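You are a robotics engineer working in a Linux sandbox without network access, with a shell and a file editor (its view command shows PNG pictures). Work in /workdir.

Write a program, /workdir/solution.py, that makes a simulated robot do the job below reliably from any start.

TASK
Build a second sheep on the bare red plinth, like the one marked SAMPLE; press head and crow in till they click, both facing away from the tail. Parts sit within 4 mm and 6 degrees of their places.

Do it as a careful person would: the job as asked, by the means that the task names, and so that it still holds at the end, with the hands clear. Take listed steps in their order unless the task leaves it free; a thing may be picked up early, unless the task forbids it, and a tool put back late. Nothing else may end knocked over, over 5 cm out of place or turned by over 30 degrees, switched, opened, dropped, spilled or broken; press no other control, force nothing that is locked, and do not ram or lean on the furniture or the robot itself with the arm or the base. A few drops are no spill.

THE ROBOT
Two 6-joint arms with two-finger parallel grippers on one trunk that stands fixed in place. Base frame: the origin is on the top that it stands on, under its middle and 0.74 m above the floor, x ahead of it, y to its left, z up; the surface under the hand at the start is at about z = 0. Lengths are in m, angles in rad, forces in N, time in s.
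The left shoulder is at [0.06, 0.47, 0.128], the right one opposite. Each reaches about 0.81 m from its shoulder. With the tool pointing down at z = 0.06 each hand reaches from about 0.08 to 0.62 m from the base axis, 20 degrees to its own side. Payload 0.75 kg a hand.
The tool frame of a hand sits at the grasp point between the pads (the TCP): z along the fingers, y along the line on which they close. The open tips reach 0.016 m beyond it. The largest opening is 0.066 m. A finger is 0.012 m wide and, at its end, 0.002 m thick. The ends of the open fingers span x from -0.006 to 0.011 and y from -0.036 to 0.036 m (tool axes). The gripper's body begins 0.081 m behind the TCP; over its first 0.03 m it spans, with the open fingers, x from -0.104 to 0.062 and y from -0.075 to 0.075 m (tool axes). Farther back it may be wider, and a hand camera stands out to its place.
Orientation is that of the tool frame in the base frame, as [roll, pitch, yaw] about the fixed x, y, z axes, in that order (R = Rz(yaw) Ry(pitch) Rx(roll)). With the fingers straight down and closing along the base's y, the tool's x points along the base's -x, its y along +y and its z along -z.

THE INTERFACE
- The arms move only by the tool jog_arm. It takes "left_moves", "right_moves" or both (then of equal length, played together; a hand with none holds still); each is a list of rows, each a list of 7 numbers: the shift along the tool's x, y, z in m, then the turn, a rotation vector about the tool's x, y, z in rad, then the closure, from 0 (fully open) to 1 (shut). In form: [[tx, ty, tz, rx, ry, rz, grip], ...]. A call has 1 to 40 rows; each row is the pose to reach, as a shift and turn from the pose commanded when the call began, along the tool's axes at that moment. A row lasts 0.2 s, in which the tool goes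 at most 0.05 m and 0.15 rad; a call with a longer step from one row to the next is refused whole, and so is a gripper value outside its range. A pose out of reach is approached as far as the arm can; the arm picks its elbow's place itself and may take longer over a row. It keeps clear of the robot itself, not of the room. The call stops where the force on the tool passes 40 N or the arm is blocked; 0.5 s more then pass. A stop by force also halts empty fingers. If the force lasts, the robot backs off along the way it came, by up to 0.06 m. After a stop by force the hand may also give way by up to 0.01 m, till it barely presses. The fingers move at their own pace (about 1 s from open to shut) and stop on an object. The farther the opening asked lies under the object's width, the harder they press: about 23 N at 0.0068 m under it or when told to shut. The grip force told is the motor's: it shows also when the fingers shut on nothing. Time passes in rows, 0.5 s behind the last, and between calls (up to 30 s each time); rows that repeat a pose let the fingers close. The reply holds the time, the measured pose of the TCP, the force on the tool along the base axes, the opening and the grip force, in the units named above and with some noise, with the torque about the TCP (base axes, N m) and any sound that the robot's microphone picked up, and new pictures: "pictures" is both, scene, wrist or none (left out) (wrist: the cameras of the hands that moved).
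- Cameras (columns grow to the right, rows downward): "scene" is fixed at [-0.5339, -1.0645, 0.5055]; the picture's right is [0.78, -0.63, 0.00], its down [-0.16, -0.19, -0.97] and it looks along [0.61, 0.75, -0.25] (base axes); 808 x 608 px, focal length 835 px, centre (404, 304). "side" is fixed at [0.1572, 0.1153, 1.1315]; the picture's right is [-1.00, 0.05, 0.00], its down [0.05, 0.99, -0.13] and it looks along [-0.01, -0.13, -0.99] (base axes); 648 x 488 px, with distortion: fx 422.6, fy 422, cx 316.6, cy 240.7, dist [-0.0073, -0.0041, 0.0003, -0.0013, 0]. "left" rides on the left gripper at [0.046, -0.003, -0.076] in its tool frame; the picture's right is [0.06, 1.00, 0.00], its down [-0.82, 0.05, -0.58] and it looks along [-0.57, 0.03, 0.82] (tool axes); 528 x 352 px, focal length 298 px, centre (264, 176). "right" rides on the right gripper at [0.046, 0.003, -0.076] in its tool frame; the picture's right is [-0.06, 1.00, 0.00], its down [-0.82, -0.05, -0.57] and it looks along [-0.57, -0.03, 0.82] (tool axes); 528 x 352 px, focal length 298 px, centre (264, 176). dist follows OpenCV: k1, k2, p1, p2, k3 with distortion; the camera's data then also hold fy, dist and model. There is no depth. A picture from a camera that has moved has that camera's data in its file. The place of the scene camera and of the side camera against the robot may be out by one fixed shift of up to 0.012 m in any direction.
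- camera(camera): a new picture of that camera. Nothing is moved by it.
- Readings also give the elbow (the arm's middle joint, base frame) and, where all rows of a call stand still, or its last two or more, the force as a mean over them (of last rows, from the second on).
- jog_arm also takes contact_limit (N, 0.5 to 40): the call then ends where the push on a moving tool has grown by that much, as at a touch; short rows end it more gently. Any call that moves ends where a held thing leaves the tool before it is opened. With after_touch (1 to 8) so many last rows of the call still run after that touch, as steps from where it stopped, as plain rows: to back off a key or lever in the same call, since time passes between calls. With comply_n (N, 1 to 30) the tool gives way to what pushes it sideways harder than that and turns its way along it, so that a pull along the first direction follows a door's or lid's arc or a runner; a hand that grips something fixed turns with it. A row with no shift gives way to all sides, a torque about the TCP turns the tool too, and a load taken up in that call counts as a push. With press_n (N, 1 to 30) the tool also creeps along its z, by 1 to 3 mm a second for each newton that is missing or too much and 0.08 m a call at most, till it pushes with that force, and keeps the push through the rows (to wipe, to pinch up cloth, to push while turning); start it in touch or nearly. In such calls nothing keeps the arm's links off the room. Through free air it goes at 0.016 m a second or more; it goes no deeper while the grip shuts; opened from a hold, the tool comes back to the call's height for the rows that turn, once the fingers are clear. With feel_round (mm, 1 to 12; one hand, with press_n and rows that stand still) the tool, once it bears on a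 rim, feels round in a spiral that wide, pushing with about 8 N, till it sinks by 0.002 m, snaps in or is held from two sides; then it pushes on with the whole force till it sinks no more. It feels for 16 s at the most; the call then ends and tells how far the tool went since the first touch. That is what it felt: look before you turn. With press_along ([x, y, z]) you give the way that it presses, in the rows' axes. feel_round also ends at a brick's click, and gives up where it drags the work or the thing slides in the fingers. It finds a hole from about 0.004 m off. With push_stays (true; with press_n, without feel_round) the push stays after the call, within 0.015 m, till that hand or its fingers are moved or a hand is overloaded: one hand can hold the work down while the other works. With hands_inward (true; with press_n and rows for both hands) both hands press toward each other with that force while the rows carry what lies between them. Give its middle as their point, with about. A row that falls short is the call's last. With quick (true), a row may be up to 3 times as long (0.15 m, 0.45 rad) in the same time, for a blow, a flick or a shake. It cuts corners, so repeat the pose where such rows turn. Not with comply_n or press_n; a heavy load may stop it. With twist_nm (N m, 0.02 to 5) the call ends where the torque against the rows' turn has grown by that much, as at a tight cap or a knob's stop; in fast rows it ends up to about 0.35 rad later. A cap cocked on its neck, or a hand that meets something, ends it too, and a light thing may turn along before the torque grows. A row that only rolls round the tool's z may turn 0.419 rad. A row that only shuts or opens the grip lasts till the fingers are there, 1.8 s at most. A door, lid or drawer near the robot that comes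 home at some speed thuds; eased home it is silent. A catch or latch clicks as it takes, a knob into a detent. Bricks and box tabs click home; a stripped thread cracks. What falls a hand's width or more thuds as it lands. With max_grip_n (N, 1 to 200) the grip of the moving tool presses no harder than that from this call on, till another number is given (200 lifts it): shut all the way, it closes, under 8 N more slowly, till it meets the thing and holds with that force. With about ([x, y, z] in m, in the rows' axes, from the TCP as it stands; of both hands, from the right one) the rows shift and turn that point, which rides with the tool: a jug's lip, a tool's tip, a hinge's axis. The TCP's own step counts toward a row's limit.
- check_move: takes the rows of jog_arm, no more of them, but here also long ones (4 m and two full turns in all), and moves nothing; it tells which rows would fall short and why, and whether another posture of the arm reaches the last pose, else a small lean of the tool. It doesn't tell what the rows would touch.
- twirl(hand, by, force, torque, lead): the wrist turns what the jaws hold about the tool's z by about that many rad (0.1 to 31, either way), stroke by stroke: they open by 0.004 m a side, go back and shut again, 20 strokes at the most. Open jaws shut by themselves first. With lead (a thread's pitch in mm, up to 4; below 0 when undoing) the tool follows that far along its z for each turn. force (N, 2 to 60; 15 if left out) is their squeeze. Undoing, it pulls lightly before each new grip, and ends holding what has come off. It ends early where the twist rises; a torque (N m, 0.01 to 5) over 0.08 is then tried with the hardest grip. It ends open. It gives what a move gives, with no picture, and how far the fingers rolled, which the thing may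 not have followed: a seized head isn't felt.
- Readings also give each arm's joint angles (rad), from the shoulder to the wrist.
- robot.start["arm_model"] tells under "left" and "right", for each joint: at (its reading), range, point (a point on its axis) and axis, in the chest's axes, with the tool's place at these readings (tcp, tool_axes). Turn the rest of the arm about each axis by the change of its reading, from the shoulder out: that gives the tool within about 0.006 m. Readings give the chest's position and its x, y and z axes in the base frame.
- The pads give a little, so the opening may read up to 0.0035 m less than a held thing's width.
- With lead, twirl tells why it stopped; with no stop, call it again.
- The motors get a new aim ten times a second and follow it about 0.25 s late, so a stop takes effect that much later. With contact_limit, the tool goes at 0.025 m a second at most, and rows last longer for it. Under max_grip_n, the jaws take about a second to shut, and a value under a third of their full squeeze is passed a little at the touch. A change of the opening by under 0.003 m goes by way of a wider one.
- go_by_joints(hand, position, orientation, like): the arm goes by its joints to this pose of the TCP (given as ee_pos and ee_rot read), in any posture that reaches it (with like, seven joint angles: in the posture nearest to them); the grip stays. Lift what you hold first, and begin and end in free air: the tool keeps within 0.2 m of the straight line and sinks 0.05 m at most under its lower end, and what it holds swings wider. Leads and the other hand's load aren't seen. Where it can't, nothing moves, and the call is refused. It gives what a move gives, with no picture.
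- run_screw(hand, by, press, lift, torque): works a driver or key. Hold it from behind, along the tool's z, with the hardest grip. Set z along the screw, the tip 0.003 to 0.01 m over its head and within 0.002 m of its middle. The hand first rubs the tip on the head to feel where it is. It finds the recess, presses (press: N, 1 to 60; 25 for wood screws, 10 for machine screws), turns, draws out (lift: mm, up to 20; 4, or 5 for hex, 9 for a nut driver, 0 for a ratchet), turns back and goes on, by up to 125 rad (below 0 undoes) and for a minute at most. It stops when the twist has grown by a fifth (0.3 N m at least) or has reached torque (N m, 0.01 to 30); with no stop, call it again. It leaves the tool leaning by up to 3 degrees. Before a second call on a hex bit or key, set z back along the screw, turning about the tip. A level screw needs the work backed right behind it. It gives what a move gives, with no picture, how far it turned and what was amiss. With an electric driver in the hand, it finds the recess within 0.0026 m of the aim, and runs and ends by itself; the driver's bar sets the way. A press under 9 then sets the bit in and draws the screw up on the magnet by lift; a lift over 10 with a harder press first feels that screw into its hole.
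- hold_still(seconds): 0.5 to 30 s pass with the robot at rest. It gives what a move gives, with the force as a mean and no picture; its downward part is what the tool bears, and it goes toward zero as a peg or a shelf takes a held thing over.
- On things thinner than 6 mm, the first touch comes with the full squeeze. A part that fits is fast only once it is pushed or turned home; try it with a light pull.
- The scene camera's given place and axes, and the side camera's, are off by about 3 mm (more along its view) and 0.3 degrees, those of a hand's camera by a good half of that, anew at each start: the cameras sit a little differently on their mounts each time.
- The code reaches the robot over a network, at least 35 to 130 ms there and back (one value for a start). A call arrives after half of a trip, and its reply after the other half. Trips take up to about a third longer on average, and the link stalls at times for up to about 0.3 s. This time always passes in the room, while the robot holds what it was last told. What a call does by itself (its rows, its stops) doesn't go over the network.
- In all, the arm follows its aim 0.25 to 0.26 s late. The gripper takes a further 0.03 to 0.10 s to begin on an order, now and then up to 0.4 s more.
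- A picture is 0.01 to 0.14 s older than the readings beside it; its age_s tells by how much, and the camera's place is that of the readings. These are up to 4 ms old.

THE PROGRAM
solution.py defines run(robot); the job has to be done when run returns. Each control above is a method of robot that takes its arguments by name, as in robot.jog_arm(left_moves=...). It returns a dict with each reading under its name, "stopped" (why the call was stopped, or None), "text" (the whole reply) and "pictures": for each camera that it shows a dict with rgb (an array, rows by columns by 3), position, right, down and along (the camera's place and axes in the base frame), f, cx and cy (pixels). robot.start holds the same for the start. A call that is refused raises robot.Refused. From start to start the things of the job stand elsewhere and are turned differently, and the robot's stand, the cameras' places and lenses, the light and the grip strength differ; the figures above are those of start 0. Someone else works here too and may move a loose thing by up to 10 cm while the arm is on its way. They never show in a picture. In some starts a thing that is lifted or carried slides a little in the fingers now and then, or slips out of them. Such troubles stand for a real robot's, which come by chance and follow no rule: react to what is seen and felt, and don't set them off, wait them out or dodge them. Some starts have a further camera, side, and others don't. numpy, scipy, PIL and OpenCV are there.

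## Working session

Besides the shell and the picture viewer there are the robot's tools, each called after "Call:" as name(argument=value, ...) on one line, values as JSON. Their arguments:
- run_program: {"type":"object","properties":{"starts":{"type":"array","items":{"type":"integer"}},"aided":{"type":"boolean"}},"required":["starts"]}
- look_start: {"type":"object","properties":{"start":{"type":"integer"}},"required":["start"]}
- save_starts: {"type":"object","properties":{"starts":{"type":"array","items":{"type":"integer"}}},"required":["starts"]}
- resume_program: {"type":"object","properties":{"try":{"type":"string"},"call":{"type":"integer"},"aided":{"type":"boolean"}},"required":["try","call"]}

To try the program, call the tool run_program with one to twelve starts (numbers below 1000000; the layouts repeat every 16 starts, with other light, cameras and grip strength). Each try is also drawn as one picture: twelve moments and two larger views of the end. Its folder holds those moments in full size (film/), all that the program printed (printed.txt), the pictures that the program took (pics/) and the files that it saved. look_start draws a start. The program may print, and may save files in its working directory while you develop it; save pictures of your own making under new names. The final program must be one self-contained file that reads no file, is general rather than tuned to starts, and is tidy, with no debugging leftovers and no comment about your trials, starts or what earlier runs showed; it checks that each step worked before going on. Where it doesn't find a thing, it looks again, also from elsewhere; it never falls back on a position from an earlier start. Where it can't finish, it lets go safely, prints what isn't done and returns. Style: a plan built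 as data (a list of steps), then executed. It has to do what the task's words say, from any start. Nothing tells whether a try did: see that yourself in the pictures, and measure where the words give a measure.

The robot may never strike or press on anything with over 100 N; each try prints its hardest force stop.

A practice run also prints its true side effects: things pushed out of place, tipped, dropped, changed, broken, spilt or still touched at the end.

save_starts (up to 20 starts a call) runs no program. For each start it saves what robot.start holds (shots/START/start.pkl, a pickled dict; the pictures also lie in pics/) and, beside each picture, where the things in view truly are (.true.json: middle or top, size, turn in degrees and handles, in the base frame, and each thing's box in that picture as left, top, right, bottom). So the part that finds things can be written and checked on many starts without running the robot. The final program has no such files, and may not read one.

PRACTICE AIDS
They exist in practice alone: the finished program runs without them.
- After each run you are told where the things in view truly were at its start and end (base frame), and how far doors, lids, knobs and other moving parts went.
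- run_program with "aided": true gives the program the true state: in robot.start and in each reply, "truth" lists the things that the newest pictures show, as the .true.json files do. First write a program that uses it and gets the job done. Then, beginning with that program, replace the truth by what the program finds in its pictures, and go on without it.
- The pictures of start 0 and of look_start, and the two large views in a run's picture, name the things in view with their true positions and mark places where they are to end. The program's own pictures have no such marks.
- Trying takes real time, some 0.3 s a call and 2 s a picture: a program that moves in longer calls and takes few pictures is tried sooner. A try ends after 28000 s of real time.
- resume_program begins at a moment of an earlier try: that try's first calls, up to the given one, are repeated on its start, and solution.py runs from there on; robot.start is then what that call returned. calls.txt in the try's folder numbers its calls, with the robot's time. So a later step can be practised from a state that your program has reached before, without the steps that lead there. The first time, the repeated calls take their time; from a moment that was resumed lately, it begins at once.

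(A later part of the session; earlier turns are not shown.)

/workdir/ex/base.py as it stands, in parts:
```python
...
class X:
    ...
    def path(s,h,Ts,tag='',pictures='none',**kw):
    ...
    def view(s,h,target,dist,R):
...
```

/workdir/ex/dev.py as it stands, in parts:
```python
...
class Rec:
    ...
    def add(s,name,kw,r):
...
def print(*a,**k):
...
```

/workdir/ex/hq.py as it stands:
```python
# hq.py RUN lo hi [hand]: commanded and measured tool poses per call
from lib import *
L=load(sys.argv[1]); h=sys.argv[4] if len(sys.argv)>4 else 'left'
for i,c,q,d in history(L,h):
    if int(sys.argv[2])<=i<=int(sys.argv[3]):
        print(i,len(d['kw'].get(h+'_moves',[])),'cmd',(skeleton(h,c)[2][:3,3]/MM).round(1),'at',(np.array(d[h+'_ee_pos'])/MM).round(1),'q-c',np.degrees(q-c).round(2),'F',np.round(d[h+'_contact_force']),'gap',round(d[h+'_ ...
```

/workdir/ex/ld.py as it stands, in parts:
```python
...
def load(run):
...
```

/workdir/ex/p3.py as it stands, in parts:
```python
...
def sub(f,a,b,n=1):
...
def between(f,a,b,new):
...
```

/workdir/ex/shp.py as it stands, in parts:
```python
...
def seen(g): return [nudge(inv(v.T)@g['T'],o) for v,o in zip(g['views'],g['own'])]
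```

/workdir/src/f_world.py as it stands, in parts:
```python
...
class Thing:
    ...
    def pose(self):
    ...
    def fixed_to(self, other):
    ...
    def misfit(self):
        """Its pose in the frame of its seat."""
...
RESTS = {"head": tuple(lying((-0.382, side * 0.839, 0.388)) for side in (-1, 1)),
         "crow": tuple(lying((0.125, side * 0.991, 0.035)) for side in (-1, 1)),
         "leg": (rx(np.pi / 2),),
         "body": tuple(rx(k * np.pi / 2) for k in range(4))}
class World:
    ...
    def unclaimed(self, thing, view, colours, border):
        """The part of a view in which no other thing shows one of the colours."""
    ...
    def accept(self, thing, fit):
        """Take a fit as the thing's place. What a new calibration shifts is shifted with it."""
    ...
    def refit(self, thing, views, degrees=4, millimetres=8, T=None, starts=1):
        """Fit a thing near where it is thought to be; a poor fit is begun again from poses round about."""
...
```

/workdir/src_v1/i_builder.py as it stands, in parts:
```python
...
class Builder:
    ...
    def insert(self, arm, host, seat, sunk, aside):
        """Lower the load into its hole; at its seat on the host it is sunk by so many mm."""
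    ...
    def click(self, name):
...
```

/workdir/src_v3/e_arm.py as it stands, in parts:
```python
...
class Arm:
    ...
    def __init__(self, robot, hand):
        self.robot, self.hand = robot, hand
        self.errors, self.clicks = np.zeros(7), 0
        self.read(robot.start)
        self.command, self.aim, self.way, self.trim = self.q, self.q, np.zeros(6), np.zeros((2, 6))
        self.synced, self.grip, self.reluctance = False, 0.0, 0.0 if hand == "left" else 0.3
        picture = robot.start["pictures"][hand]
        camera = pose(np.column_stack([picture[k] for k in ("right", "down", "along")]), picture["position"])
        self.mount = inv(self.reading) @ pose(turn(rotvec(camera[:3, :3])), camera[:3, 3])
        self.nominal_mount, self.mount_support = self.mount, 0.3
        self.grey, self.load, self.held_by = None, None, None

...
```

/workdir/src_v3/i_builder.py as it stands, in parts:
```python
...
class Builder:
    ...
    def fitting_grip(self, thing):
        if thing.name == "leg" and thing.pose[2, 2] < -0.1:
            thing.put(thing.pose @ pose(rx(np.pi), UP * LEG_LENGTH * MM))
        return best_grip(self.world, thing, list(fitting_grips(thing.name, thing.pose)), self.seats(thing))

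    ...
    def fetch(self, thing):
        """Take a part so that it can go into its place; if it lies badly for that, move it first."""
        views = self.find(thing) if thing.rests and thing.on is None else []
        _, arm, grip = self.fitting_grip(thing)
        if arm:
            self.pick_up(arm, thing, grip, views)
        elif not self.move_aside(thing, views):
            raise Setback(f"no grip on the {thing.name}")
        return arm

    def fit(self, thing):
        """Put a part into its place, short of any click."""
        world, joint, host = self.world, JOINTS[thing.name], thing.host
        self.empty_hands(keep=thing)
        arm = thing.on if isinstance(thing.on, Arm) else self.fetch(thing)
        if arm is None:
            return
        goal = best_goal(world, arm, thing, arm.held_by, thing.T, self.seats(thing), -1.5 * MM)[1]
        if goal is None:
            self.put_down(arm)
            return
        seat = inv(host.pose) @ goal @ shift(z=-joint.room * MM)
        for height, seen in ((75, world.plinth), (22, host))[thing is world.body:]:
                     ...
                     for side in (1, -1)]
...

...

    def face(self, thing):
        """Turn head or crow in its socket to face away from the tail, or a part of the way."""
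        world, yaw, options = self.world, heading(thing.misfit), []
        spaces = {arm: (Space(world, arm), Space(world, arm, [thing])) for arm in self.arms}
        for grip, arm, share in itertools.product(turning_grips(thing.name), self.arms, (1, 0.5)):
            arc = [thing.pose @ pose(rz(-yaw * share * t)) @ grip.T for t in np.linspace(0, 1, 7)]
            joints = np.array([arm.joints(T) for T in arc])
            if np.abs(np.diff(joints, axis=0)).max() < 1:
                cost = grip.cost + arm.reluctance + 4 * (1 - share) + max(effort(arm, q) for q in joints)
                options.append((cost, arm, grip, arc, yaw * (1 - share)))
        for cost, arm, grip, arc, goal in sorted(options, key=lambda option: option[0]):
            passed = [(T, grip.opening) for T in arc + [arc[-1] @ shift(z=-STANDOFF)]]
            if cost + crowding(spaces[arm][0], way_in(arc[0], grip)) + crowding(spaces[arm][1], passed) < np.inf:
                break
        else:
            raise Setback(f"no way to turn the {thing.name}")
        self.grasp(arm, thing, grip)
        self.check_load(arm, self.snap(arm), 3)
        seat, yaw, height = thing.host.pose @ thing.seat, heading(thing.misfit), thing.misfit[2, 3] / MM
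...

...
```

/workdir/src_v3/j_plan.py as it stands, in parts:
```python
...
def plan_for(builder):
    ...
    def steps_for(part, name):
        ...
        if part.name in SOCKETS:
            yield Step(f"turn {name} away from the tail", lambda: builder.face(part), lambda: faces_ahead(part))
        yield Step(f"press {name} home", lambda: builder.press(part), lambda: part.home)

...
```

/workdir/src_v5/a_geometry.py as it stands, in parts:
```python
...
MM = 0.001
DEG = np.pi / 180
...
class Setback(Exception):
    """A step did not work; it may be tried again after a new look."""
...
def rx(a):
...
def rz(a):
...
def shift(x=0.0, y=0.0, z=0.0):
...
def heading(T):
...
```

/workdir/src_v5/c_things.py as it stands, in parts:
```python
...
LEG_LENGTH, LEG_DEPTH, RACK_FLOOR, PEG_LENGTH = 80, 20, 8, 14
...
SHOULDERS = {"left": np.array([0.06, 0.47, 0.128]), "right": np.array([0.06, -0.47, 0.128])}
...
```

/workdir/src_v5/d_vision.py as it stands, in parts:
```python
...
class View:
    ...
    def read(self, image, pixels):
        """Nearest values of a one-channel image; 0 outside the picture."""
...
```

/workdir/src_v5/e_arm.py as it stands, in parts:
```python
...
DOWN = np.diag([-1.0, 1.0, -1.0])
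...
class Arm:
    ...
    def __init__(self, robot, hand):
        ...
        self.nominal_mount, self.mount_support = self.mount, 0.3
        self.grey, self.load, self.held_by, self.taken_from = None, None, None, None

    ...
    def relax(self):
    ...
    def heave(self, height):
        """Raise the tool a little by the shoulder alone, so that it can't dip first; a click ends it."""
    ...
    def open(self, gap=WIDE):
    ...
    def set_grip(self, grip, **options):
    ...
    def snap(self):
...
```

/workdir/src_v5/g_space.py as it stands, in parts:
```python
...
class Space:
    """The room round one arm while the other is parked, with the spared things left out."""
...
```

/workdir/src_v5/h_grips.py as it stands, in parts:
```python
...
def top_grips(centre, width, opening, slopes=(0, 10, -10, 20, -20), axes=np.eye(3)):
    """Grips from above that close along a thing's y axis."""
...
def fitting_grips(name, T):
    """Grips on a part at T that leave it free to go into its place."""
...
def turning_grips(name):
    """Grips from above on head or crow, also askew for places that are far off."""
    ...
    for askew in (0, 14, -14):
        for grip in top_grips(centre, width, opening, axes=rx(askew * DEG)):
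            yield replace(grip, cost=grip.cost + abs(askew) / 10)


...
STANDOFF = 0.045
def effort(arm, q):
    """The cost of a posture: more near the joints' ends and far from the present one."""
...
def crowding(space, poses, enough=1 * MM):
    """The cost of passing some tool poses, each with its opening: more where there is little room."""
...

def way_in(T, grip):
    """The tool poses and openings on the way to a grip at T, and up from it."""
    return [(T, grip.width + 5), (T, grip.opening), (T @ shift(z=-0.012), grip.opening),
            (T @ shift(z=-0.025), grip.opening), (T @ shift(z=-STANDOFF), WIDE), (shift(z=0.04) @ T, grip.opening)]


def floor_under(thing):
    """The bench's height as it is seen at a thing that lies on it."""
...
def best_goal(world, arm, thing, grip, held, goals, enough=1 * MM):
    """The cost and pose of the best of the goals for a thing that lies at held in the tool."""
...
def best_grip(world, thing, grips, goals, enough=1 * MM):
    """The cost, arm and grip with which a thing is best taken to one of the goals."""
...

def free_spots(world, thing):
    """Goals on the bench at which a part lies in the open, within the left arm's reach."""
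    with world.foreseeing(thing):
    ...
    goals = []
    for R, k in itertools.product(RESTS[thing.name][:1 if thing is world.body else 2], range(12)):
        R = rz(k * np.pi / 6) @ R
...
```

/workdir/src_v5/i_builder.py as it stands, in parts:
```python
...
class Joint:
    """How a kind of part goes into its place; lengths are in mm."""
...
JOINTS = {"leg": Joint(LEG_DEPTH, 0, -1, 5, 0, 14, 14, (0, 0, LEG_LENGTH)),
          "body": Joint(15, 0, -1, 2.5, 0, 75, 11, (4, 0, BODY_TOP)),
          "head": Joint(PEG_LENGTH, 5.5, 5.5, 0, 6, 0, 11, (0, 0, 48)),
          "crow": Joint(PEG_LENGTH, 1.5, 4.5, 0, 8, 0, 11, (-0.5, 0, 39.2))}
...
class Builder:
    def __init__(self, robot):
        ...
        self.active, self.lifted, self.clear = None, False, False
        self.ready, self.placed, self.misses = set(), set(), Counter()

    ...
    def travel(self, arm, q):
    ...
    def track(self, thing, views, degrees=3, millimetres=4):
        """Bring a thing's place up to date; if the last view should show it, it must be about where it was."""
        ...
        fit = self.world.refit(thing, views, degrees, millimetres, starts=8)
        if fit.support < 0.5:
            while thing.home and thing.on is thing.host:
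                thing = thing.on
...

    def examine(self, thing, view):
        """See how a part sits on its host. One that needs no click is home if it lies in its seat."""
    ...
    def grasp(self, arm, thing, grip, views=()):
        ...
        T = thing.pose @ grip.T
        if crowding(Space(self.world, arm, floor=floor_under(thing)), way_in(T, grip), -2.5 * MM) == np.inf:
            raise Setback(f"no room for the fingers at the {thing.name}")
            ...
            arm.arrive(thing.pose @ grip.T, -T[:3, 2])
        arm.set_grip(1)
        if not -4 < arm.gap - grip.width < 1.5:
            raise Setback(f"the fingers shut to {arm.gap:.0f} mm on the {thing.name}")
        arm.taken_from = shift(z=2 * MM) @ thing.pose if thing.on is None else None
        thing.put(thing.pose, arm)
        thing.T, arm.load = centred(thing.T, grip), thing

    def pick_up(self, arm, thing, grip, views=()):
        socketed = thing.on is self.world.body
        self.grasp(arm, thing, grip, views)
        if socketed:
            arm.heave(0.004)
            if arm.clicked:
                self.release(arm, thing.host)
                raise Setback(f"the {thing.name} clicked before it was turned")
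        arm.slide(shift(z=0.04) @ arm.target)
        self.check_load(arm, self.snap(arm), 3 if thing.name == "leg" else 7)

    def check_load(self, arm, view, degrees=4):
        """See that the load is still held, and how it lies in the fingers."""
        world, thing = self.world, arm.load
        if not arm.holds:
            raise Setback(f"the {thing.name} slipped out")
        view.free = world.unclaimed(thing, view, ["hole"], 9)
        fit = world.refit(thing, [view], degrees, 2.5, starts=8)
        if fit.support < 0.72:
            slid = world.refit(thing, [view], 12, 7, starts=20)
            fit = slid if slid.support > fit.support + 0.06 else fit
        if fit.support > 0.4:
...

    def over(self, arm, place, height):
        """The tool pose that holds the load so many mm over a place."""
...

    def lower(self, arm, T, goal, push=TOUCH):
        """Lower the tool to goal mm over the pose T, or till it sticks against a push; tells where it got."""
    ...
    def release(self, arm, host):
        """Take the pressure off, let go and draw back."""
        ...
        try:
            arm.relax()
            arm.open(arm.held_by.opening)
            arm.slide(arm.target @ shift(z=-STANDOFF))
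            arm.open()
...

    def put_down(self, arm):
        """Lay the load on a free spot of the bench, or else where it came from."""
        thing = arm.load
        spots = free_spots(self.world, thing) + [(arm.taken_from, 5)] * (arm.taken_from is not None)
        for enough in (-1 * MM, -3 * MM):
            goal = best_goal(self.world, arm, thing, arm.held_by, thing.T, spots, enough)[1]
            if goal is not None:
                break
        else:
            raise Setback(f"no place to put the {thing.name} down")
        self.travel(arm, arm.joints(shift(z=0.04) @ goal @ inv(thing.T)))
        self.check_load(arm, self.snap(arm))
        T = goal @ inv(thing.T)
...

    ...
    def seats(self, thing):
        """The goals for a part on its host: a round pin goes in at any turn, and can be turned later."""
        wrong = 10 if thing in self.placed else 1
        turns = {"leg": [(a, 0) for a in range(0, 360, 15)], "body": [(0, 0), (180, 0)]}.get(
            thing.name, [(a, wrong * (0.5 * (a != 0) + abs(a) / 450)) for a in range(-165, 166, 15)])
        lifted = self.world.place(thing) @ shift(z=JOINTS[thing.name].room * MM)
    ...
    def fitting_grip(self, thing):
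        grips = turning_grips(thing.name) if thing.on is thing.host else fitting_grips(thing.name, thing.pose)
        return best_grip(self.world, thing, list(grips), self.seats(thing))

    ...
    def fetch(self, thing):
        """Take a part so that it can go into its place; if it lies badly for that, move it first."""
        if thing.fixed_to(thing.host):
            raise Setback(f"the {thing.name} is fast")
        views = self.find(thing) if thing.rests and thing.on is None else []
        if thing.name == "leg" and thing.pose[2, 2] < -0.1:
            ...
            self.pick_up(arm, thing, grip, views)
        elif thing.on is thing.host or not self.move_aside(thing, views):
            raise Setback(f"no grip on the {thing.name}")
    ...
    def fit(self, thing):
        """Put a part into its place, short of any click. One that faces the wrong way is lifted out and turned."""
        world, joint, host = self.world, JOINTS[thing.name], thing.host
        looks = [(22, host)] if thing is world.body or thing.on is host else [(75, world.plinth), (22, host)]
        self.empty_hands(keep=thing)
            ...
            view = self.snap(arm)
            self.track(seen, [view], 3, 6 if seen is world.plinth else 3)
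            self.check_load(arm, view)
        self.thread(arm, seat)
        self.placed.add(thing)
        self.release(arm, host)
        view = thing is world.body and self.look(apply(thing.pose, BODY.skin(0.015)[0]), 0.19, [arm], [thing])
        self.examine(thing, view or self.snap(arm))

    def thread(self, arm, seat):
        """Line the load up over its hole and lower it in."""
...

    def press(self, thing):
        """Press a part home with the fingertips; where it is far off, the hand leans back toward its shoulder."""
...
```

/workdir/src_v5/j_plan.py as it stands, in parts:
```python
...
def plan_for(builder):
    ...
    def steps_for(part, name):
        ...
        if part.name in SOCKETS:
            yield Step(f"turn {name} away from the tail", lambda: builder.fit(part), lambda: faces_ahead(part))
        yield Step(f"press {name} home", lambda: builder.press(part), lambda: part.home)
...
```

```bash
cd /workdir/ex; export OMP_NUM_THREADS=1; cat > cl.py <<'E'
# tool displacement while the fingers shut
from lib import *
import glob,re
for r in sorted(glob.glob('/workdir/runs/01[89]_*')):
    name=r.split('/')[-1]; L=load(name); tr=open(r+'/trace.txt').read(); out=[]
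    for m in re.finditer(r'c(\d+) grasped (crow|head) gap ([\d.]+)',tr):
        i=int(m[1]); g=float(m[3])
        if (m[2]=='crow' and 15.8<g<17) or (m[2]=='head' and 23.5<g<25):
            h='left' if 'left_moves' in L[i]['kw'] else 'right'
            d=(np.array(L[i][h+'_ee_pos'])-L[i-1][h+'_ee_pos'])/MM; p=np.array(L[i][h+'_ee_pos'])
            out.append(f"{m[2]} r{np.hypot(*(p-SHOULDERS[h])[:2]):.2f} {d.round(1)}")
    print(name,*out)
E
python cl.py; timeout 500 python rp.py 019_start63 218 256 | tail -1
```

```text
c256 head s=0.11/13 m=0.08 [0.  0.8 0.4] [ 0.3 -0.1  0.6]Traceback (most recent call last):
  File "/workdir/ex/cl.py", line 10, in <module>
    d=(np.array(L[i][h+'_ee_pos'])-L[i-1][h+'_ee_pos'])/MM; p=np.array(L[i][h+'_ee_pos'])
                                   ~~~~~~^^^^^^^^^^^^^
KeyError: 'left_ee_pos'
```

View /workdir/v/a.png

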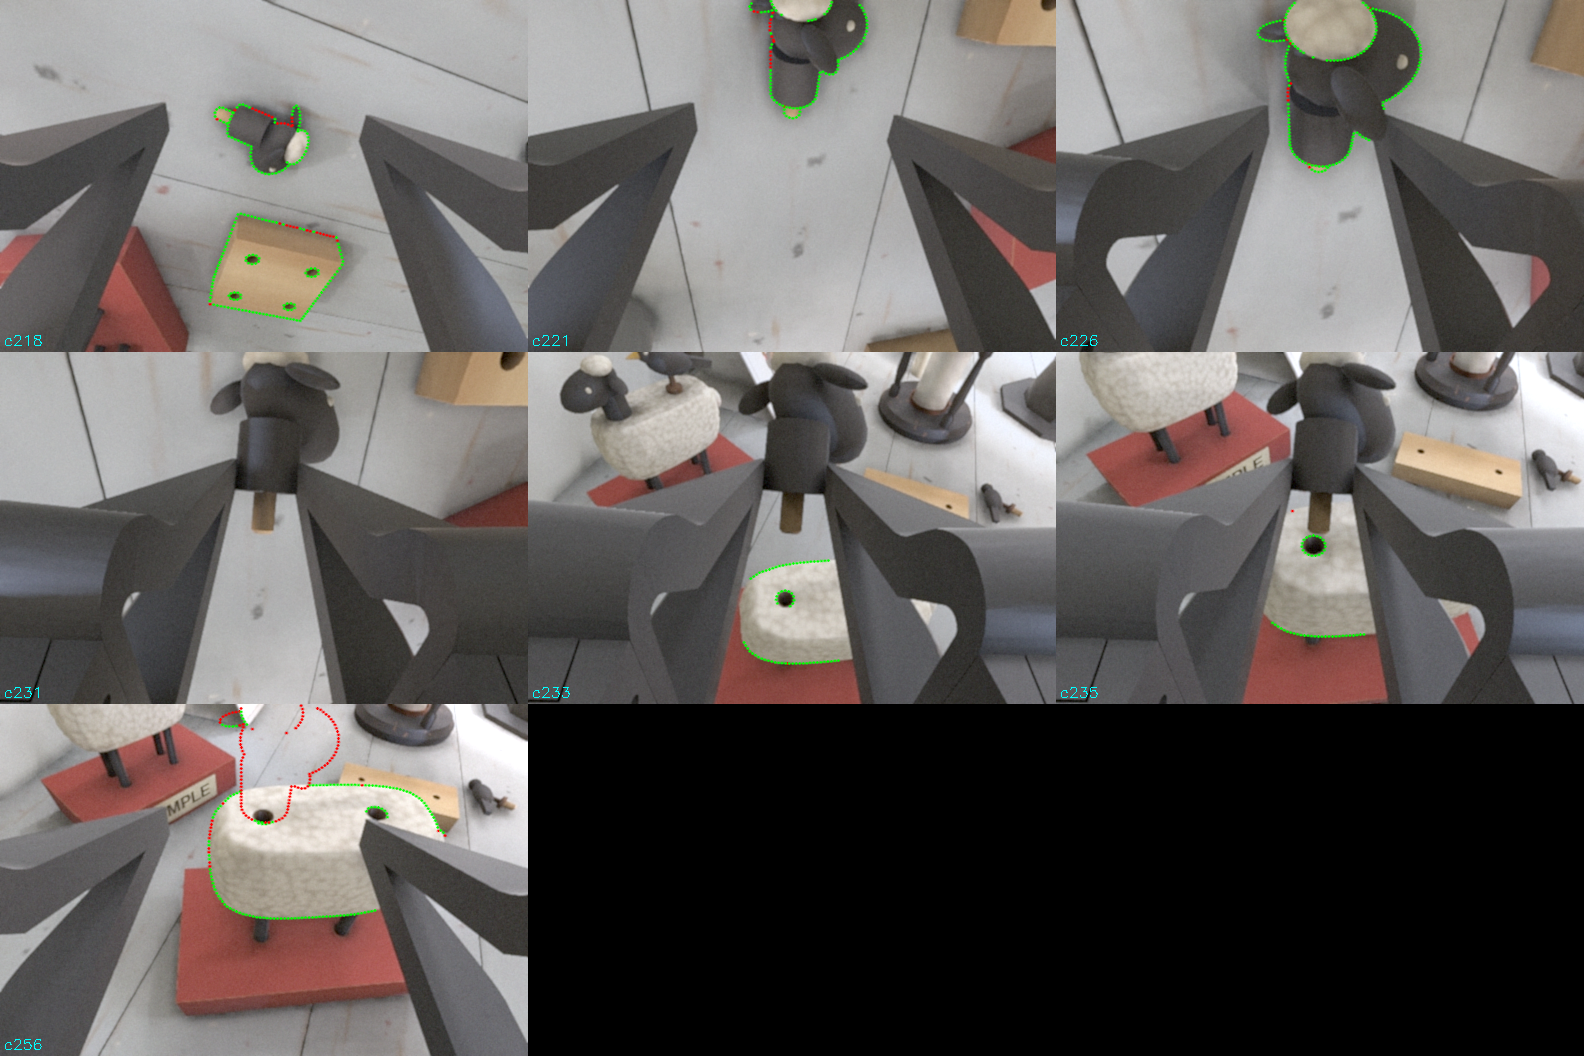

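```bash
cd /workdir/ex; export OMP_NUM_THREADS=1; sed -i "s/d=(np.array(L\[i\]\[h+'_ee_pos'\])-L\[i-1\]\[h+'_ee_pos'\])/d=(np.array(L[i][h+'_ee_pos'])-next(l for l in L[i-1::-1] if h+'_ee_pos' in l)[h+'_ee_pos'])/" cl.py; python cl.py; cd ..; cat > ex/inh.py <<'E'
import glob,re,sys,collections
S=collections.defaultdict(list)
for pat in sys.argv[1:]:
  for r in sorted(glob.glob('/workdir/runs/'+pat)):
    best={}
    for m in re.finditer(r'c(\d+) (\w+)\* s=([\d.]+)/(\d+)',open(r+'/trace.txt').read()):
        k=(int(m[1]),m[2]); best[k]=max(best.get(k,(0,0)),(float(m[3]),int(m[4])))
    for (c,n),(s,k) in best.items(): S[n].append((s,k,r.split('/')[-1],c))
for n,v in S.items():
    v.sort(); print(n,len(v),'median',v[len(v)//2][:2]); print('  ',' '.join(f"{s}/{k}@{r[1:3]}_{r[9:]}:{c}" for s,k,r,c in v if s<.62))
E
python ex/inh.py '018_*' '019_*'
```

```text
018_start32 crow r0.38 [ 0.2 -0.1 -1.6]
018_start33 head r0.39 [-0.3 -0.1 -0.7] crow r0.45 [-0.1  0.1 -1.8]
018_start35 crow r0.51 [ 0.   0.  -0.2]
018_start36 head r0.50 [ 0.2 -0.1  0.3] crow r0.43 [-0.8 -0.4 -0.5]
018_start38 crow r0.55 [-0.1  0.  -2. ]
018_start39 head r0.49 [0.  0.2 0.2] crow r0.54 [ 0.3  0.2 -1.8] crow r0.55 [ 0.4 -0.1  0.3]
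018_start40 crow r0.34 [-0.1 -0.1 -0.7]
018_start41 crow r0.45 [ 0.2  0.2 -0.5]
018_start42 crow r0.40 [ 0.5  0.2 -1.3]
018_start43 crow r0.38 [-0.4 -0.2 -0.8] crow r0.38 [-1.   0.  -2.2]
018_start44 head r0.42 [ 0.5 -0.4 -0.3] head r0.36 [-0.1  0.1 -0.3] crow r0.42 [ 0.   0.2 -2.2]
018_start46 head r0.27 [-0.5  0.  -0.3] crow r0.21 [-0.1  0.3 -0.6]
019_start38 crow r0.54 [-0.6  0.3 -2.5]
019_start39 crow r0.50 [-0.1  0.  -0.4]
019_start48 crow r0.38 [ 0.2  0.1 -0.5]
019_start49 head r0.39 [ 0.6  0.2 -1.2]
019_start50 crow r0.51 [-0.7  0.6 -2.5] crow r0.51 [ 0.9  0.9 -0.7] crow r0.51 [ 0.7  1.  -0.8] crow r0.51 [-0.1  1.6 -1.9]
019_start51 crow r0.51 [-0.8 -0.9 -0.7]
019_start53 head r0.45 [ 0.5  0.4 -0.1]
019_start54 crow r0.55 [ 0.  -0.4 -2.4]
019_start55
019_start57 crow r0.45 [ 0.2  0.2 -1. ]
019_start61 head r0.49 [0.  0.  0.1]
019_start63 crow r0.48 [1.1 1.2 0.1]
leg 290 median (0.87, 39)
   
body 55 median (0.77, 143)
   0.42/30@18_39:262 0.54/48@18_39:260
head 101 median (0.87, 119)
   0.21/27@19_63:235 0.22/29@19_63:231 0.26/30@19_63:233 0.34/42@18_39:563 0.34/45@18_39:577 0.4/44@18_39:575 0.49/63@18_39:561
crow 130 median (0.81, 174)
   0.59/47@19_57:345 0.61/39@19_39:391
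```

```bash
cd /workdir/ex; export OMP_NUM_THREADS=1; cat > cl2.py <<'E'
from lib import *
import glob,re,collections
S=collections.defaultdict(list)
for r in sorted(glob.glob('/workdir/runs/019_*')):
    name=r.split('/')[-1]; L=load(name); tr=open(r+'/trace.txt').read()
    G={int(m[1]):m[2]+str(round(float(m[3]))) for m in re.finditer(r'c(\d+) grasped (\w+) gap ([\d.]+)',tr)}
    for i,d in enumerate(L):
        for h in ('left','right'):
            mv=d['kw'].get(h+'_moves')
            if mv and len(mv)==1 and np.abs(mv[0][:6]).max()<1e-6:
                p=next(l for l in L[i-1::-1] if h+'_ee_pos' in l)
                dz=(d[h+'_ee_pos'][2]-p[h+'_ee_pos'][2])/MM; dg=(d[h+'_finger_gap']-p[h+'_finger_gap'])/MM
                S[G.get(i,'air close' if dg<-3 else 'open' if dg>3 else 'none')].append(dz)
for k,v in S.items(): print(k,len(v),np.percentile(v,[5,25,50,75,95]).round(1))
E
python cl2.py; for s in 38 54; do c=$(grep "grasped crow gap 16" ../runs/019_start$s/trace.txt | sed -E 's/^c([0-9]+).*/\1/'); python hq.py 019_start$s $((c-2)) $((c+6)) | cut -c1-200; done
```

```text
none 201 [-0.6  0.   0.1  0.5  1. ]
air close 107 [-2.2 -1.1 -0.6  0.   0.7]
leg9 32 [-1.3 -0.8 -0.5 -0.4 -0.2]
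open 203 [-0.3  0.1  0.2  1.   2.9]
leg8 16 [-1.3 -0.8 -0.5 -0.5 -0.4]
body55 12 [-2.1 -1.  -0.5 -0.4 -0.2]
head20 15 [-2.  -1.5 -1.  -0.6  0. ]
crow15 10 [-1.4 -0.7 -0.6 -0.3 -0.1]
crow16 11 [-2.5 -2.1 -0.8 -0.6 -0.1]
head24 3 [-1.1 -0.6 -0.1  0.   0.1]
head21 1 [-0.2 -0.2 -0.2 -0.2 -0.2]
crow14 2 [-1.3 -1.2 -1.1 -0.9 -0.8]
crow6 1 [0.4 0.4 0.4 0.4 0.4]
359 8 cmd [389.7  32.3 190. ] at [390.8  35.3 184. ] q-c [ 0.25  0.27  0.54  0.14  0.09 -0.04] F [ 3. -2.  5.] gap 34.0  
360 8 cmd [389.3  32.6 190.4] at [389.3  35.6 186.7] q-c [ 0.2  -0.16  0.89  0.05 -0.13 -0.09] F [-1.  2.  3.] gap 34.0  
361 1 cmd [389.3  32.6 190.4] at [388.7  35.9 184.2] q-c [ 0.15 -0.05  1.12  0.12 -0.12 -0.01] F [-11.  12.  -0.] gap 16.3  
362 1 cmd [386.9  35.1 215.6] at [388.8  36.2 185.7] q-c [ 0.18  2.5   1.02  0.12 -0.01  0.09] F [ 2. -2.  1.] gap 16.3  
363 1 cmd [386.6  35.5 218.4] at [388.6  36.1 188.5] q-c [ 0.16  2.51  1.01  0.12 -0.08  0.02] F [ 1. -1. -6.] gap 16.3  
364 6 cmd [387.8  34.2 236.3] at [386.8  37.2 227.8] q-c [ 0.2  -0.61  2.59 -0.18 -1.1   0.47] F [-12.  12.  -8.] gap 16.3  
366 3 cmd [383.8  36.5 244.8] at [386.4  37.  218.4] q-c [ 0.35  1.88  1.46 -0.31 -0.4   0.54] F [ 12. -12.   5.] gap 16.3  
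336 8 cmd [386.1  33.7 191.9] at [389.8  36.2 188.2] q-c [ 0.47  0.38  0.01 -0.02  0.04 -0.07] F [-3.  3.  1.] gap 34.1  
337 1 cmd [386.1  33.7 191.9] at [389.8  35.8 185.8] q-c [ 0.43  0.65 -0.02  0.01  0.05  0.06] F [-9. 10. -1.] gap 16.3  
338 1 cmd [383.3  36.8 220.5] at [389.4  36.8 191.1] q-c [ 0.47  3.16 -0.1   0.01  0.26  0.08] F [ 2. -3. -4.] gap 16.3  
339 6 cmd [386.5  34.5 241.5] at [389.4  35.4 233.8] q-c [ 0.43  0.78  0.09 -0.42  0.09  0.21] F [-11.  13.  -9.] gap 16.3  
341 3 cmd [381.2  38.5 248.8] at [387.1  35.7 223.7] q-c [ 0.44  3.11 -0.75 -0.42  0.6   0.41] F [ 12. -14.   6.] gap 16.3  
343 2 cmd [384.5  32.8 226.6] at [387.5  34.5 220.3] q-c [ 0.53  0.62  0.08 -0.47  0.12  0.62] F [-6.  7. -3.] gap 16.3  
```

```bash
cd /workdir; grep -h "lower goal 4.5\|lower goal 5.5" runs/019_*/trace.txt | awk '{print $4,$6}' | sort | awk '{printf "%s:%s ",$1,$2}'; echo; grep -n "JOINTS = " -A4 runs/018_start32/solution.py; sed -n '/--- 9 put the head/,/--- 15/p' runs/019_start61/trace.txt | head -50; sed -n '/--- 2 lay the head/,/--- 6/p' runs/019_start49/trace.txt | head -30
```

```text
4.5:2.2 4.5:2.7 4.5:2.7 4.5:2.8 4.5:3.0 4.5:3.5 4.5:3.6 4.5:4.1 4.5:4.4 4.5:4.4 4.5:4.9 4.5:5.4 4.5:5.6 4.5:6.4 4.5:6.6 4.5:7.2 4.5:7.8 4.5:9.4 5.5:4.9 5.5:5.0 5.5:5.1 5.5:5.3 5.5:5.6 5.5:5.7 5.5:5.7 5.5:5.8 5.5:5.8 5.5:5.9 5.5:6.0 5.5:6.2 5.5:6.6 
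1462:JOINTS = {"leg": Joint(LEG_DEPTH, 0, -1, 5, 0, 14, 14, (0, 0, LEG_LENGTH)),
1463-          "body": Joint(15, 0, -1, 2.5, 0, 75, 11, (4, 0, BODY_TOP)),
1464-          "head": Joint(PEG_LENGTH, 5.5, 5.5, 0, 6, 0, 11, (0, 0, 48)),
1465-          "crow": Joint(PEG_LENGTH, 1.5, 4.5, 0, 8, 0, 11, (-0.5, 0, 39.2))}
1466-TOUCH = 8               # N, as read with the joints' friction
c40 --- 2 lay the head ready (call 40)
c44 search block s=0.61/89 m=0.74 at [ 260. -119.   12.] tilt 0
c44 search head -
c46 search head -
c48 search head s=0.56/35 m=0.47 at [251. -67.  21.] tilt 132
c52 search head s=0.63/132 m=0.62 at [251. -66.  21.] tilt 132
c52 search crow -
c52 grip head 0.7s NONE
c52 grip head 14.4s left cost 2.26 w8/22 at [-1. -1. -8.] slope 100 tilt 32
c56 head s=0.57/154 m=0.55 [-0.1  0.1  0. ] [-0.3 -0.2 -1.1]
c64 head s=0.17/18 m=0.17 [-0.7 -1.5 -0.1] [ 0.8 -0.4 -0.7]
c64 PRINT lay the head ready: the head is not where it was
c64 --- 3 recover (call 64)
c67 --- 4 lay the head ready (call 67)
c71 search block -
c71 search head s=0.50/82 m=0.47 at [250. -73.  20.] tilt 116
c71 search crow -
c71 grip head 0.9s NONE
c71 grip head 4.8s left cost 1.73 w22/36 at [-1. -1.  8.] slope 110 tilt 12
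c74 head s=0.60/174 m=0.56 [-0.3  0.  -0.8] [ 0.8 -0.8  0.2]
c79 head s=0.72/109 m=0.71 [-0.4  0.1 -0.4] [-0.1 -0.2  0.3]
c80 grasped head gap 20.2
c82 head* s=0.69/86 m=0.64 [ 1.1 -0.7 -0.6] [-0.1  0.1 -0.9]
c82 head* s=0.69/85 m=0.64 [ 0.9 -0.6 -0.4] [-0.3 -0.1 -1.1]
c84 head* s=0.81/96 m=0.84 [-0.1  0.   0. ] [0.1 0.1 0.2]
c90 lower goal -6 got -0.9 F[-0.  4.  9.]
c94 --- 5 lay the head ready (call 94)
c98 search head s=0.77/148 m=0.76 at [371.  66.  13.] tilt 67
c98 grip head 2.1s left cost 1.51 w22/36 at [-1. -1.  9.] slope 70 tilt 12
c98 --- 6 lay the crow ready (call 98)
```

```bash
cd /workdir; sed -n '/--- .* put the head/,/--- .* turn the head/p' runs/019_start61/trace.txt | head -50; cd ex;  export OMP_NUM_THREADS=1; timeout 500 python rp.py 019_start49 52 71 6| tail -1
```

```text
c268 --- 10 put the head in place (call 268)
c272 search block s=0.62/89 m=0.58 at [ 306. -119.   12.] tilt 0
c272 search head s=0.85/157 m=0.84 at [ 259. -180.   14.] tilt 67
c272 grip head 3.1s right cost 2.14 w22/31 at [-1. -1.  8.] slope 75 tilt 24
c277 head s=0.88/261 m=0.88 [0.2 0.  0.2] [-0.7  1.2 -0.1]
c282 head s=0.86/149 m=0.84 [ 0.1 -0.2  0. ] [ 0.1  0.1 -0.1]
c283 grasped head gap 20.2
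c285 PRINT put the head in place: the head slipped out
c285 --- 11 recover (call 285)
c286 PRINT put the head in place: the right arm was stopped: stopped in row 1 (right hand): the held thing left the tool; the commanded pose is now the measured one
c286 --- 12 recover (call 286)
c289 --- 13 put the head in place (call 289)
c293 search head s=0.80/153 m=0.80 at [ 255. -190.   18.] tilt 115
c293 grip head 1.3s left cost 1.73 w22/36 at [-1. -1. 10.] slope 80 tilt 42
c297 head s=0.84/269 m=0.85 [-0.3  0.1 -0.2] [-0.7 -1.  -0.8]
c306 head s=0.82/140 m=0.85 [-0.   0.2 -0.1] [-0.2  0.   0.1]
c309 grasped head gap 20.2
c311 head* s=0.85/133 m=0.91 [0.8 0.6 0.4] [-0.2  0.1 -0.6]
c313 plinth s=0.78/65 m=0.71 [-0.  -0.  -0.1] [-0.  -0.9  0.9]
c313 head* s=0.85/134 m=0.88 [-5.6  6.8 -1.5] [-0.  -0.4 -5. ]
c315 body s=0.73/46 m=0.76 [-0. -0.  0.] [-0.2  0.   0.5]
c315 head* s=0.89/128 m=0.89 [-0.2  0.3 -0.3] [ 0.4  0.3 -0.1]
c327 lower goal 8 got 8.2 F[-1.  0.  6.]
c328 lower goal 5.5 got 5.8 F[-0.  0.  7.]
c333 body s=0.49/75 m=0.74 [-0.  -0.  -0.5] [-0.4 -0.1 -0.2]
c333 PRINT put the head in place: the plinth is not where it was
c333 --- 14 recover (call 333)
c336 search plinth s=0.93/202 m=0.54 at [358. 109.  20.] tilt 0
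c336 --- 15 turn the head away from the tail (call 336)
c524 --- 21 put the head in place (call 524)
c526 plinth s=0.50/38 m=0.00 [-0.  0. -0.] [-0.3 -0.3 -0.1]
c526 head* s=0.91/185 m=0.89 [ 1.  -1.3 -0.1] [ 1.   0.6 -0.2]
c528 body s=0.12/5 m=0.40 [-0.  -0.  -1.1] [ 4.  -1.6  0.1]
c528 PRINT put the head in place: the plinth is not where it was
c528 --- 22 recover (call 528)
c533 search rack -
c535 search block s=0.59/59 m=0.67 at [ 303. -120.   12.] tilt 0
c551 search plinth s=0.55/62 m=0.42 at [357. 107.  20.] tilt 0
c551 --- 23 put the head in place (call 551)
c554 plinth s=0.50/42 m=0.00 [-0.  0.  0.] [-0.2  0.  -0.1]
c554 head* s=0.90/181 m=0.88 [ 0.2 -0.1 -0. ] [ 0.1  0.1 -0. ]
c556 body s=0.09/4 m=0.40 [-0.  -0.  -0.3] [ 1.7 -0.5  0.1]
c556 PRINT put the head in place: the plinth is not where it was
c556 --- 24 recover (call 556)
c593 PRINT put the head in place: the plinth can't be found
c593 --- 25 recover (call 593)
c596 search sample s=0.64/57 m=0.73 at [559.   3.  97.] tilt 0
c600 search block s=0.65/62 m=0.67 at [ 303. -119.   12.] tilt 0
c632 PRINT Not done: put the head in place; turn the head away from the tail; press the head home; put the crow in place; turn the crow away from the tail; press the crow home
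c632 --- 26 end (call 632)
c71 search crow -
```

View /workdir/v/a.png

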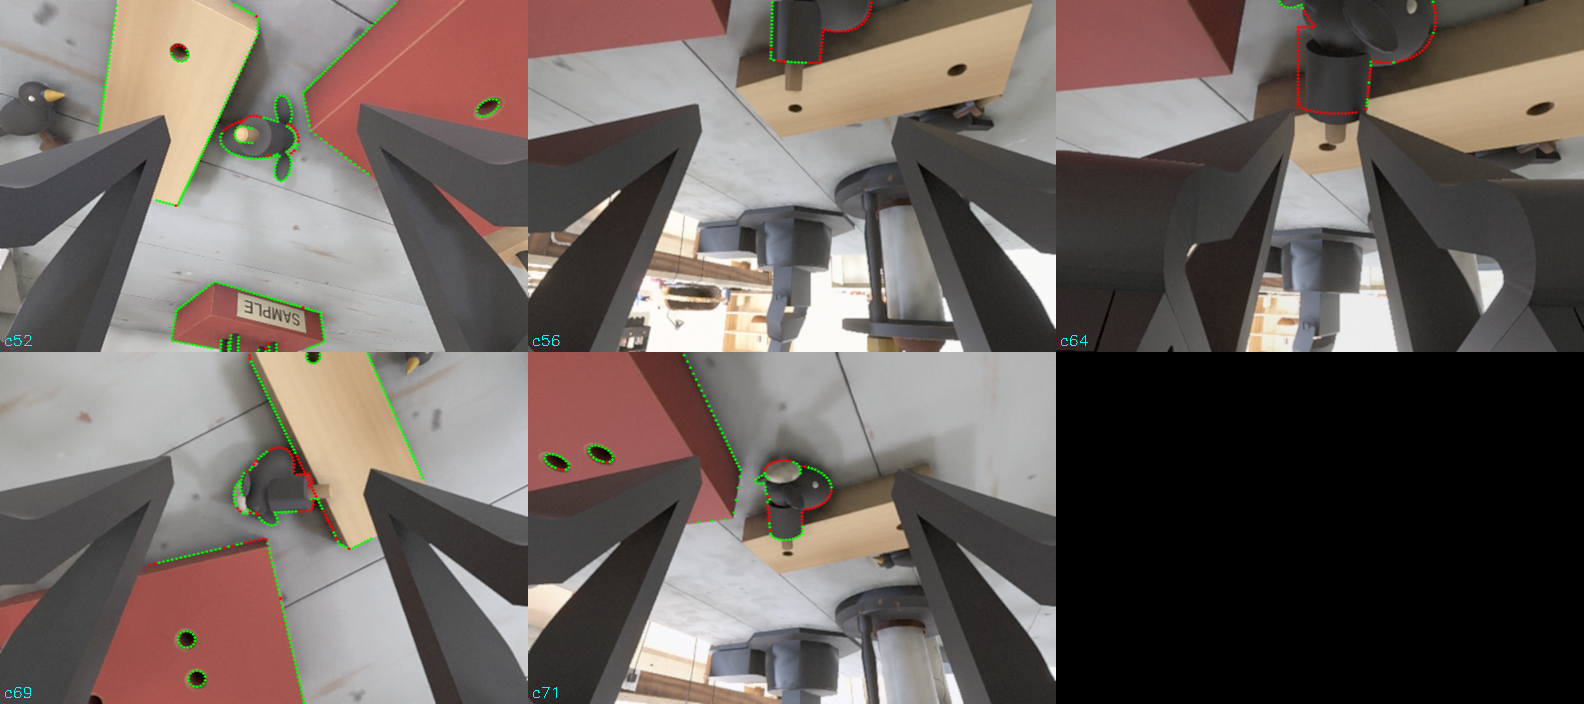

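```bash
cd /workdir; export OMP_NUM_THREADS=1; cat > /tmp/p.py <<'E'
import sys; sys.path.insert(0,'/workdir/ex')
from p3 import *
B='i_builder.py'
sub(B,'''TOUCH = 8           # N, as read with the joints' friction
''','''TOUCH = 8           # N, as read with the joints' friction
TURNING_HEIGHT = 7  # mm over the seat, so that the peg can't click while it turns
''')
sub(B,'''Joint(PEG_LENGTH, 1.5, 4.5, 0, 8''','''Joint(PEG_LENGTH, 1.5, 6, 0, 8''')
sub(B,"self.ready, self.placed, self.misses = set(), set(), Counter()","self.ready, self.misses = set(), Counter()")
sub(B,"if fit.support < 0.5:\n            while thing.home","if fit.support < 0.45:\n            while thing.home")
sub(B,'''        arm.set_grip(1)
        if not -4''','''        arm.relax()
        arm.set_grip(1)
        if not -4''')
sub(B,'''        arm.taken_from = shift(z=2 * MM) @ thing.pose if thing.on is None else None
''','')
between(B,"    def pick_up(","    def over(",'''    def pick_up(self, arm, thing, grip, views=()):
        self.grasp(arm, thing, grip, views)
        arm.slide(shift(z=0.04) @ arm.target)
        self.check_load(arm, self.snap(arm), 3 if thing.name == "leg" else 7)

    def check_load(self, arm, view, degrees=4):
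        """See that the load is still held, and how it lies in the fingers; tells if that could be seen."""
        world, thing = self.world, arm.load
        if not arm.holds:
            raise Setback(f"the {thing.name} slipped out")
        view.free = world.unclaimed(thing, view, ["hole"], 9)
        fit = world.refit(thing, [view], degrees, 2.5, starts=8)
        for enough, slide in ((0.72, (12, 7)), (0.55, (30, 8))):
            if fit.support < enough:
                slid = world.refit(thing, [view], *slide, starts=int(2 * slide[0]))
                fit = slid if slid.support > fit.support + 0.06 else fit
        if fit.support > 0.4:
            world.accept(thing, fit)
        return fit.support > 0.4

''')
between(B,"    def put_down(","        self.travel(arm, arm.joints(shift(z=0.04) @ goal",'''    def put_down(self, arm):
        """Lay the load on a free spot of the bench, if possible in a way in which it rests."""
        thing = arm.load
        spots = free_spots(self.world, thing)
        spots += [(T, cost + 5) for T, cost in free_spots(self.world, thing, [DOWN @ thing.T[:3, :3]])]
        for enough in (-1 * MM, -5 * MM):
            goal = best_goal(self.world, arm, thing, arm.held_by, thing.T, spots, enough)[1]
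            if goal is not None:
                break
        else:
            raise Setback(f"no place to put the {thing.name} down")
''')
sub(B,'''        wrong = 10 if thing in self.placed else 1
''','')
sub(B,"[(a, wrong * (0.5 * (a != 0) + abs(a) / 450)) for a","[(a, 0.8 * (a != 0) + abs(a) / 450) for a")
sub(B,'''        grips = turning_grips(thing.name) if thing.on is thing.host else fitting_grips(thing.name, thing.pose)
        return best_grip(self.world, thing, list(grips), self.seats(thing))''','''        return best_grip(self.world, thing, list(fitting_grips(thing.name, thing.pose)), self.seats(thing))''')
sub(B,'''        if thing.fixed_to(thing.host):
            raise Setback(f"the {thing.name} is fast")
''','')
sub(B,"elif thing.on is thing.host or not self.move_aside","elif not self.move_aside")
sub(B,'''"""Put a part into its place, short of any click. One that faces the wrong way is lifted out and turned."""''','''"""Put a part into its place, short of any click."""''')
sub(B,"if thing is world.body or thing.on is host else","if thing is world.body else")
sub(B,'''            self.track(seen, [view], 3, 6 if seen is world.plinth else 3)
            self.check_load(arm, view)
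        self.thread(arm, seat)
        self.placed.add(thing)
''','''            self.track(seen, [view], 3, 6 if seen is world.plinth else 3)
            in_view = self.check_load(arm, view)
        if not in_view:
            self.put_down(arm)
            raise Setback(f"the {thing.name} can't be made out in the fingers")
        self.thread(arm, seat)
''')
sub(B,'''    def press(self, thing):''','''    def face(self, thing):
        """Turn head or crow in its socket to face away from the tail, or a part of the way."""
        if thing.home:
            raise Setback(f"the {thing.name} is fast")
        arm, grip, goal = best_turn(self.world, thing, TURNING_HEIGHT * MM)
        self.grasp(arm, thing, grip)
        arm.heave(0.004 - thing.misfit[2, 3])
        self.check_load(arm, self.snap(arm), 3)
        seat, yaw, height = thing.host.pose @ thing.seat, heading(thing.misfit), TURNING_HEIGHT
        for a in np.linspace(yaw, goal, int(abs(yaw - goal) / 0.3) + 2):
            if not arm.clicked:
                arm.slide(self.over(arm, seat @ pose(rz(a)), height), 0.004)
                height += 0.5 * (TURNING_HEIGHT - thing.misfit[2, 3] / MM)
        self.lower(arm, self.over(arm, seat @ pose(rz(heading(thing.misfit))), 0), JOINTS[thing.name].let_go)
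        self.release(arm, thing.host)
        self.examine(thing, self.snap(arm))

    def press(self, thing):''')
H='h_grips.py'
sub(H,'''def free_spots(world, thing):
    """Goals on the bench at which a part lies in the open, within the left arm's reach."""''','''def best_turn(world, thing, height):
    """The arm and grip with which a part is best turned ahead in its socket, and the turn that will remain."""
    yaw, lift, options = heading(thing.misfit), shift(z=height - thing.misfit[2, 3]), []
    for grip, arm, share in itertools.product(turning_grips(thing.name), world.arms, (1, 0.5, 0.25)):
        arc = [thing.pose @ grip.T]
        arc += [lift @ thing.pose @ pose(rz(-yaw * share * t)) @ grip.T for t in np.linspace(0, 1, 7)]
        joints = np.array([arm.joints(T) for T in arc])
        if np.abs(np.diff(joints, axis=0)).max() < 1:
            cost = grip.cost + arm.reluctance + 4 * (1 - share) + max(effort(arm, q) for q in joints)
            options.append((cost, arm, grip, arc, yaw * (1 - share)))
    spaces = {arm: (Space(world, arm), Space(world, arm, [thing])) for arm in world.arms}
    for cost, arm, grip, arc, rest in sorted(options, key=lambda option: option[0]):
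        passed = [(T, grip.opening) for T in arc + [arc[-1] @ shift(z=-STANDOFF)]]
        if cost + crowding(spaces[arm][0], way_in(arc[0], grip, 0)) + crowding(spaces[arm][1], passed) < np.inf:
            return arm, grip, rest
    raise Setback(f"no way to turn the {thing.name}")


def free_spots(world, thing, orientations=None):
    """Goals on the bench at which a part lies in the open, within the left arm's reach."""''')
sub(H,"itertools.product(RESTS[thing.name][:1 if thing is world.body else 2], range(12))","itertools.product(orientations or RESTS[thing.name][:1 if thing is world.body else 2], range(12))")
sub(H,'''def way_in(T, grip):
    """The tool poses and openings on the way to a grip at T, and up from it."""''','''def way_in(T, grip, rise=0.04):
    """The tool poses and openings on the way to a grip at T, and up from it."""''')
sub(H,"(shift(z=0.04) @ T, grip.opening)]\n\n\ndef floor","(shift(z=rise) @ T, grip.opening)]\n\n\ndef floor")
sub(H,"for grip in top_grips(centre, width, opening, axes=rx(askew * DEG)):","for grip in top_grips(centre, width, opening, (0, 10, -10, 20, -20, 30, -30), rx(askew * DEG)):")
sub(B,"way_in(T, grip), -2.5 * MM)","way_in(T, grip, 0), -2.5 * MM)")
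sub('j_plan.py','away from the tail", lambda: builder.fit(part)','away from the tail", lambda: builder.face(part)')
sub('e_arm.py',"self.grey, self.load, self.held_by, self.taken_from = None, None, None, None","self.grey, self.load, self.held_by = None, None, None")
E
python /tmp/p.py; ./mk.sh; cd ex; timeout 500 python rp.py 019_start63 229 236 | tail -12; cat feas.py
```

```text
2115 lines
c230 grasped head gap 20.4
c231 head* s=0.16/22 m=0.19 [-10.5   7.6   3.2] [-4.7 -5.3 -7.4]
c231 head* s=0.23/29 m=0.23 [-9.2  8.3 -5.2] [ -9.4 -13.4   2.3]
c231 head* s=0.26/35 m=0.30 [ -3.4   2.  -85.7] [ 0.4  3.  -0.4]
c233 plinth s=0.89/65 m=0.63 [-0.  -0.   0.1] [-0.6 -2.2  1. ]
c233 head* s=0.15/19 m=0.16 [-3.5  3.6 -4.5] [-1.9 -1.3 -2.4]
c233 head* s=0.25/28 m=0.23 [10.2 -5.8 11.8] [ 0.2  1.  12.1]
c233 head* s=0.26/21 m=0.28 [ 19.4  -6.1 -40.8] [ 1.2  3.4 26.5]
c235 body s=0.69/48 m=0.76 [-0.1 -0.  -0.1] [-0.4 -0.1  0.5]
c235 head* s=0.15/21 m=0.15 [-1.2  1.   4.4] [-1.1 -0.  -2.7]
c235 head* s=0.27/33 m=0.28 [ -1.8   4.3 -29. ] [-2.3 -1.3 -1.7]
c235 head* s=0.26/22 m=0.29 [ 11.5  -5.2 -54.9] [-2.4 -0.3 29.5]
# feas.py SEED N: planning-only feasibility of fitting, turning and pressing head and crow at random plinth places
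from lib import *
exec(open('/workdir/ex/dev.py').read())
L=load('017_start6'); R=DEV['robot']=Replayer(L); C=pickle.load(open('/workdir/runs/017_start6/checks.pkl','rb'))
rng=np.random.default_rng(int(sys.argv[1]))
class Got(Exception): pass
def stop(*a,**k):
    f=sys._getframe(1); raise Got(dict(f.f_locals))
for n in range(int(sys.argv[2])):
    B=thaw(C[4][2],R); W=B.world; B.grasp=B.travel=stop
    while True:
        x,y,a=rng.uniform(.12,.44),rng.uniform(.03,.3),rng.uniform(-np.pi,np.pi); T=pose(rz(a),(x,y,0))
        if Space(W,B.left,[W.plinth,W.body,W.head,W.crow],floor=-1).thing_clearance(PLINTH,T)>0.015: break
    if n<int(sys.argv[2])//2:
        while True:
            x,y,a=rng.uniform(.37,.44),rng.uniform(.03,.1),rng.uniform(-np.pi,np.pi); T=pose(rz(a),(x,y,0))
            if Space(W,B.left,[W.plinth,W.body,W.head,W.crow],floor=-1).thing_clearance(PLINTH,T)>0.015: break
    W.plinth.T=T; W.head.T=W.crow.T=None
    for t in W.legs+[W.body]: t.T,t.on,t.home=t.seat,t.host,True
    out=f"{x*1e3:.0f} {y*1e3:.0f} {np.degrees(a):.0f}"
    for t in (W.head,W.crow):
        # lay it at a free spot, find the fitting grip
        t.on=None; t.T=shift(.3,.4,.5); S=free_spots(W,t); S.sort(key=lambda s:s[1]); S=[s for s in S if s[1]<S[0][1]+1e-9]
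        t.T=shift(z=-2*MM)@S[rng.integers(len(S))][0]
        c,arm,g=B.fitting_grip(t)
        if not arm: out+=f" | {t.name} NOGRIP"; yaw=1.5
        else:
            goal=best_goal(W,arm,t,g,inv(g.T),B.seats(t))[1]; yaw=heading(inv(W.place(t))@goal)
            out+=f" | {t.name} {arm.hand[0]} {c:.1f} s{np.degrees(angle(-g.T[:3,2],UP)):.0f} yaw {np.degrees(yaw):.0f}"
        t.on=t.host
        for k in range(6):
            t.T=t.seat@pose(rz(yaw),UP*JOINTS[t.name].proud*MM)
            if faces_ahead(t): break
            try: B.face(t)
            except Got as e: d=e.args[0]; yaw=d['goal']; out+=f" >{np.degrees(yaw):.0f}{d['arm'].hand[0]}({d['grip'].cost:.1f})"
            except Setback as e: out+=' NOTURN'; yaw=0
        try: B.press(t)
        except Got as e: d=e.args[0]; out+=f" p{d['arm'].hand[0]}{np.degrees(angle(-d['tips'][:3,2],UP)):.0f}"
        except Setback: out+=' NOPRESS'
        t.T,t.home=t.seat,True
    builtins.print(out,flush=True)
```

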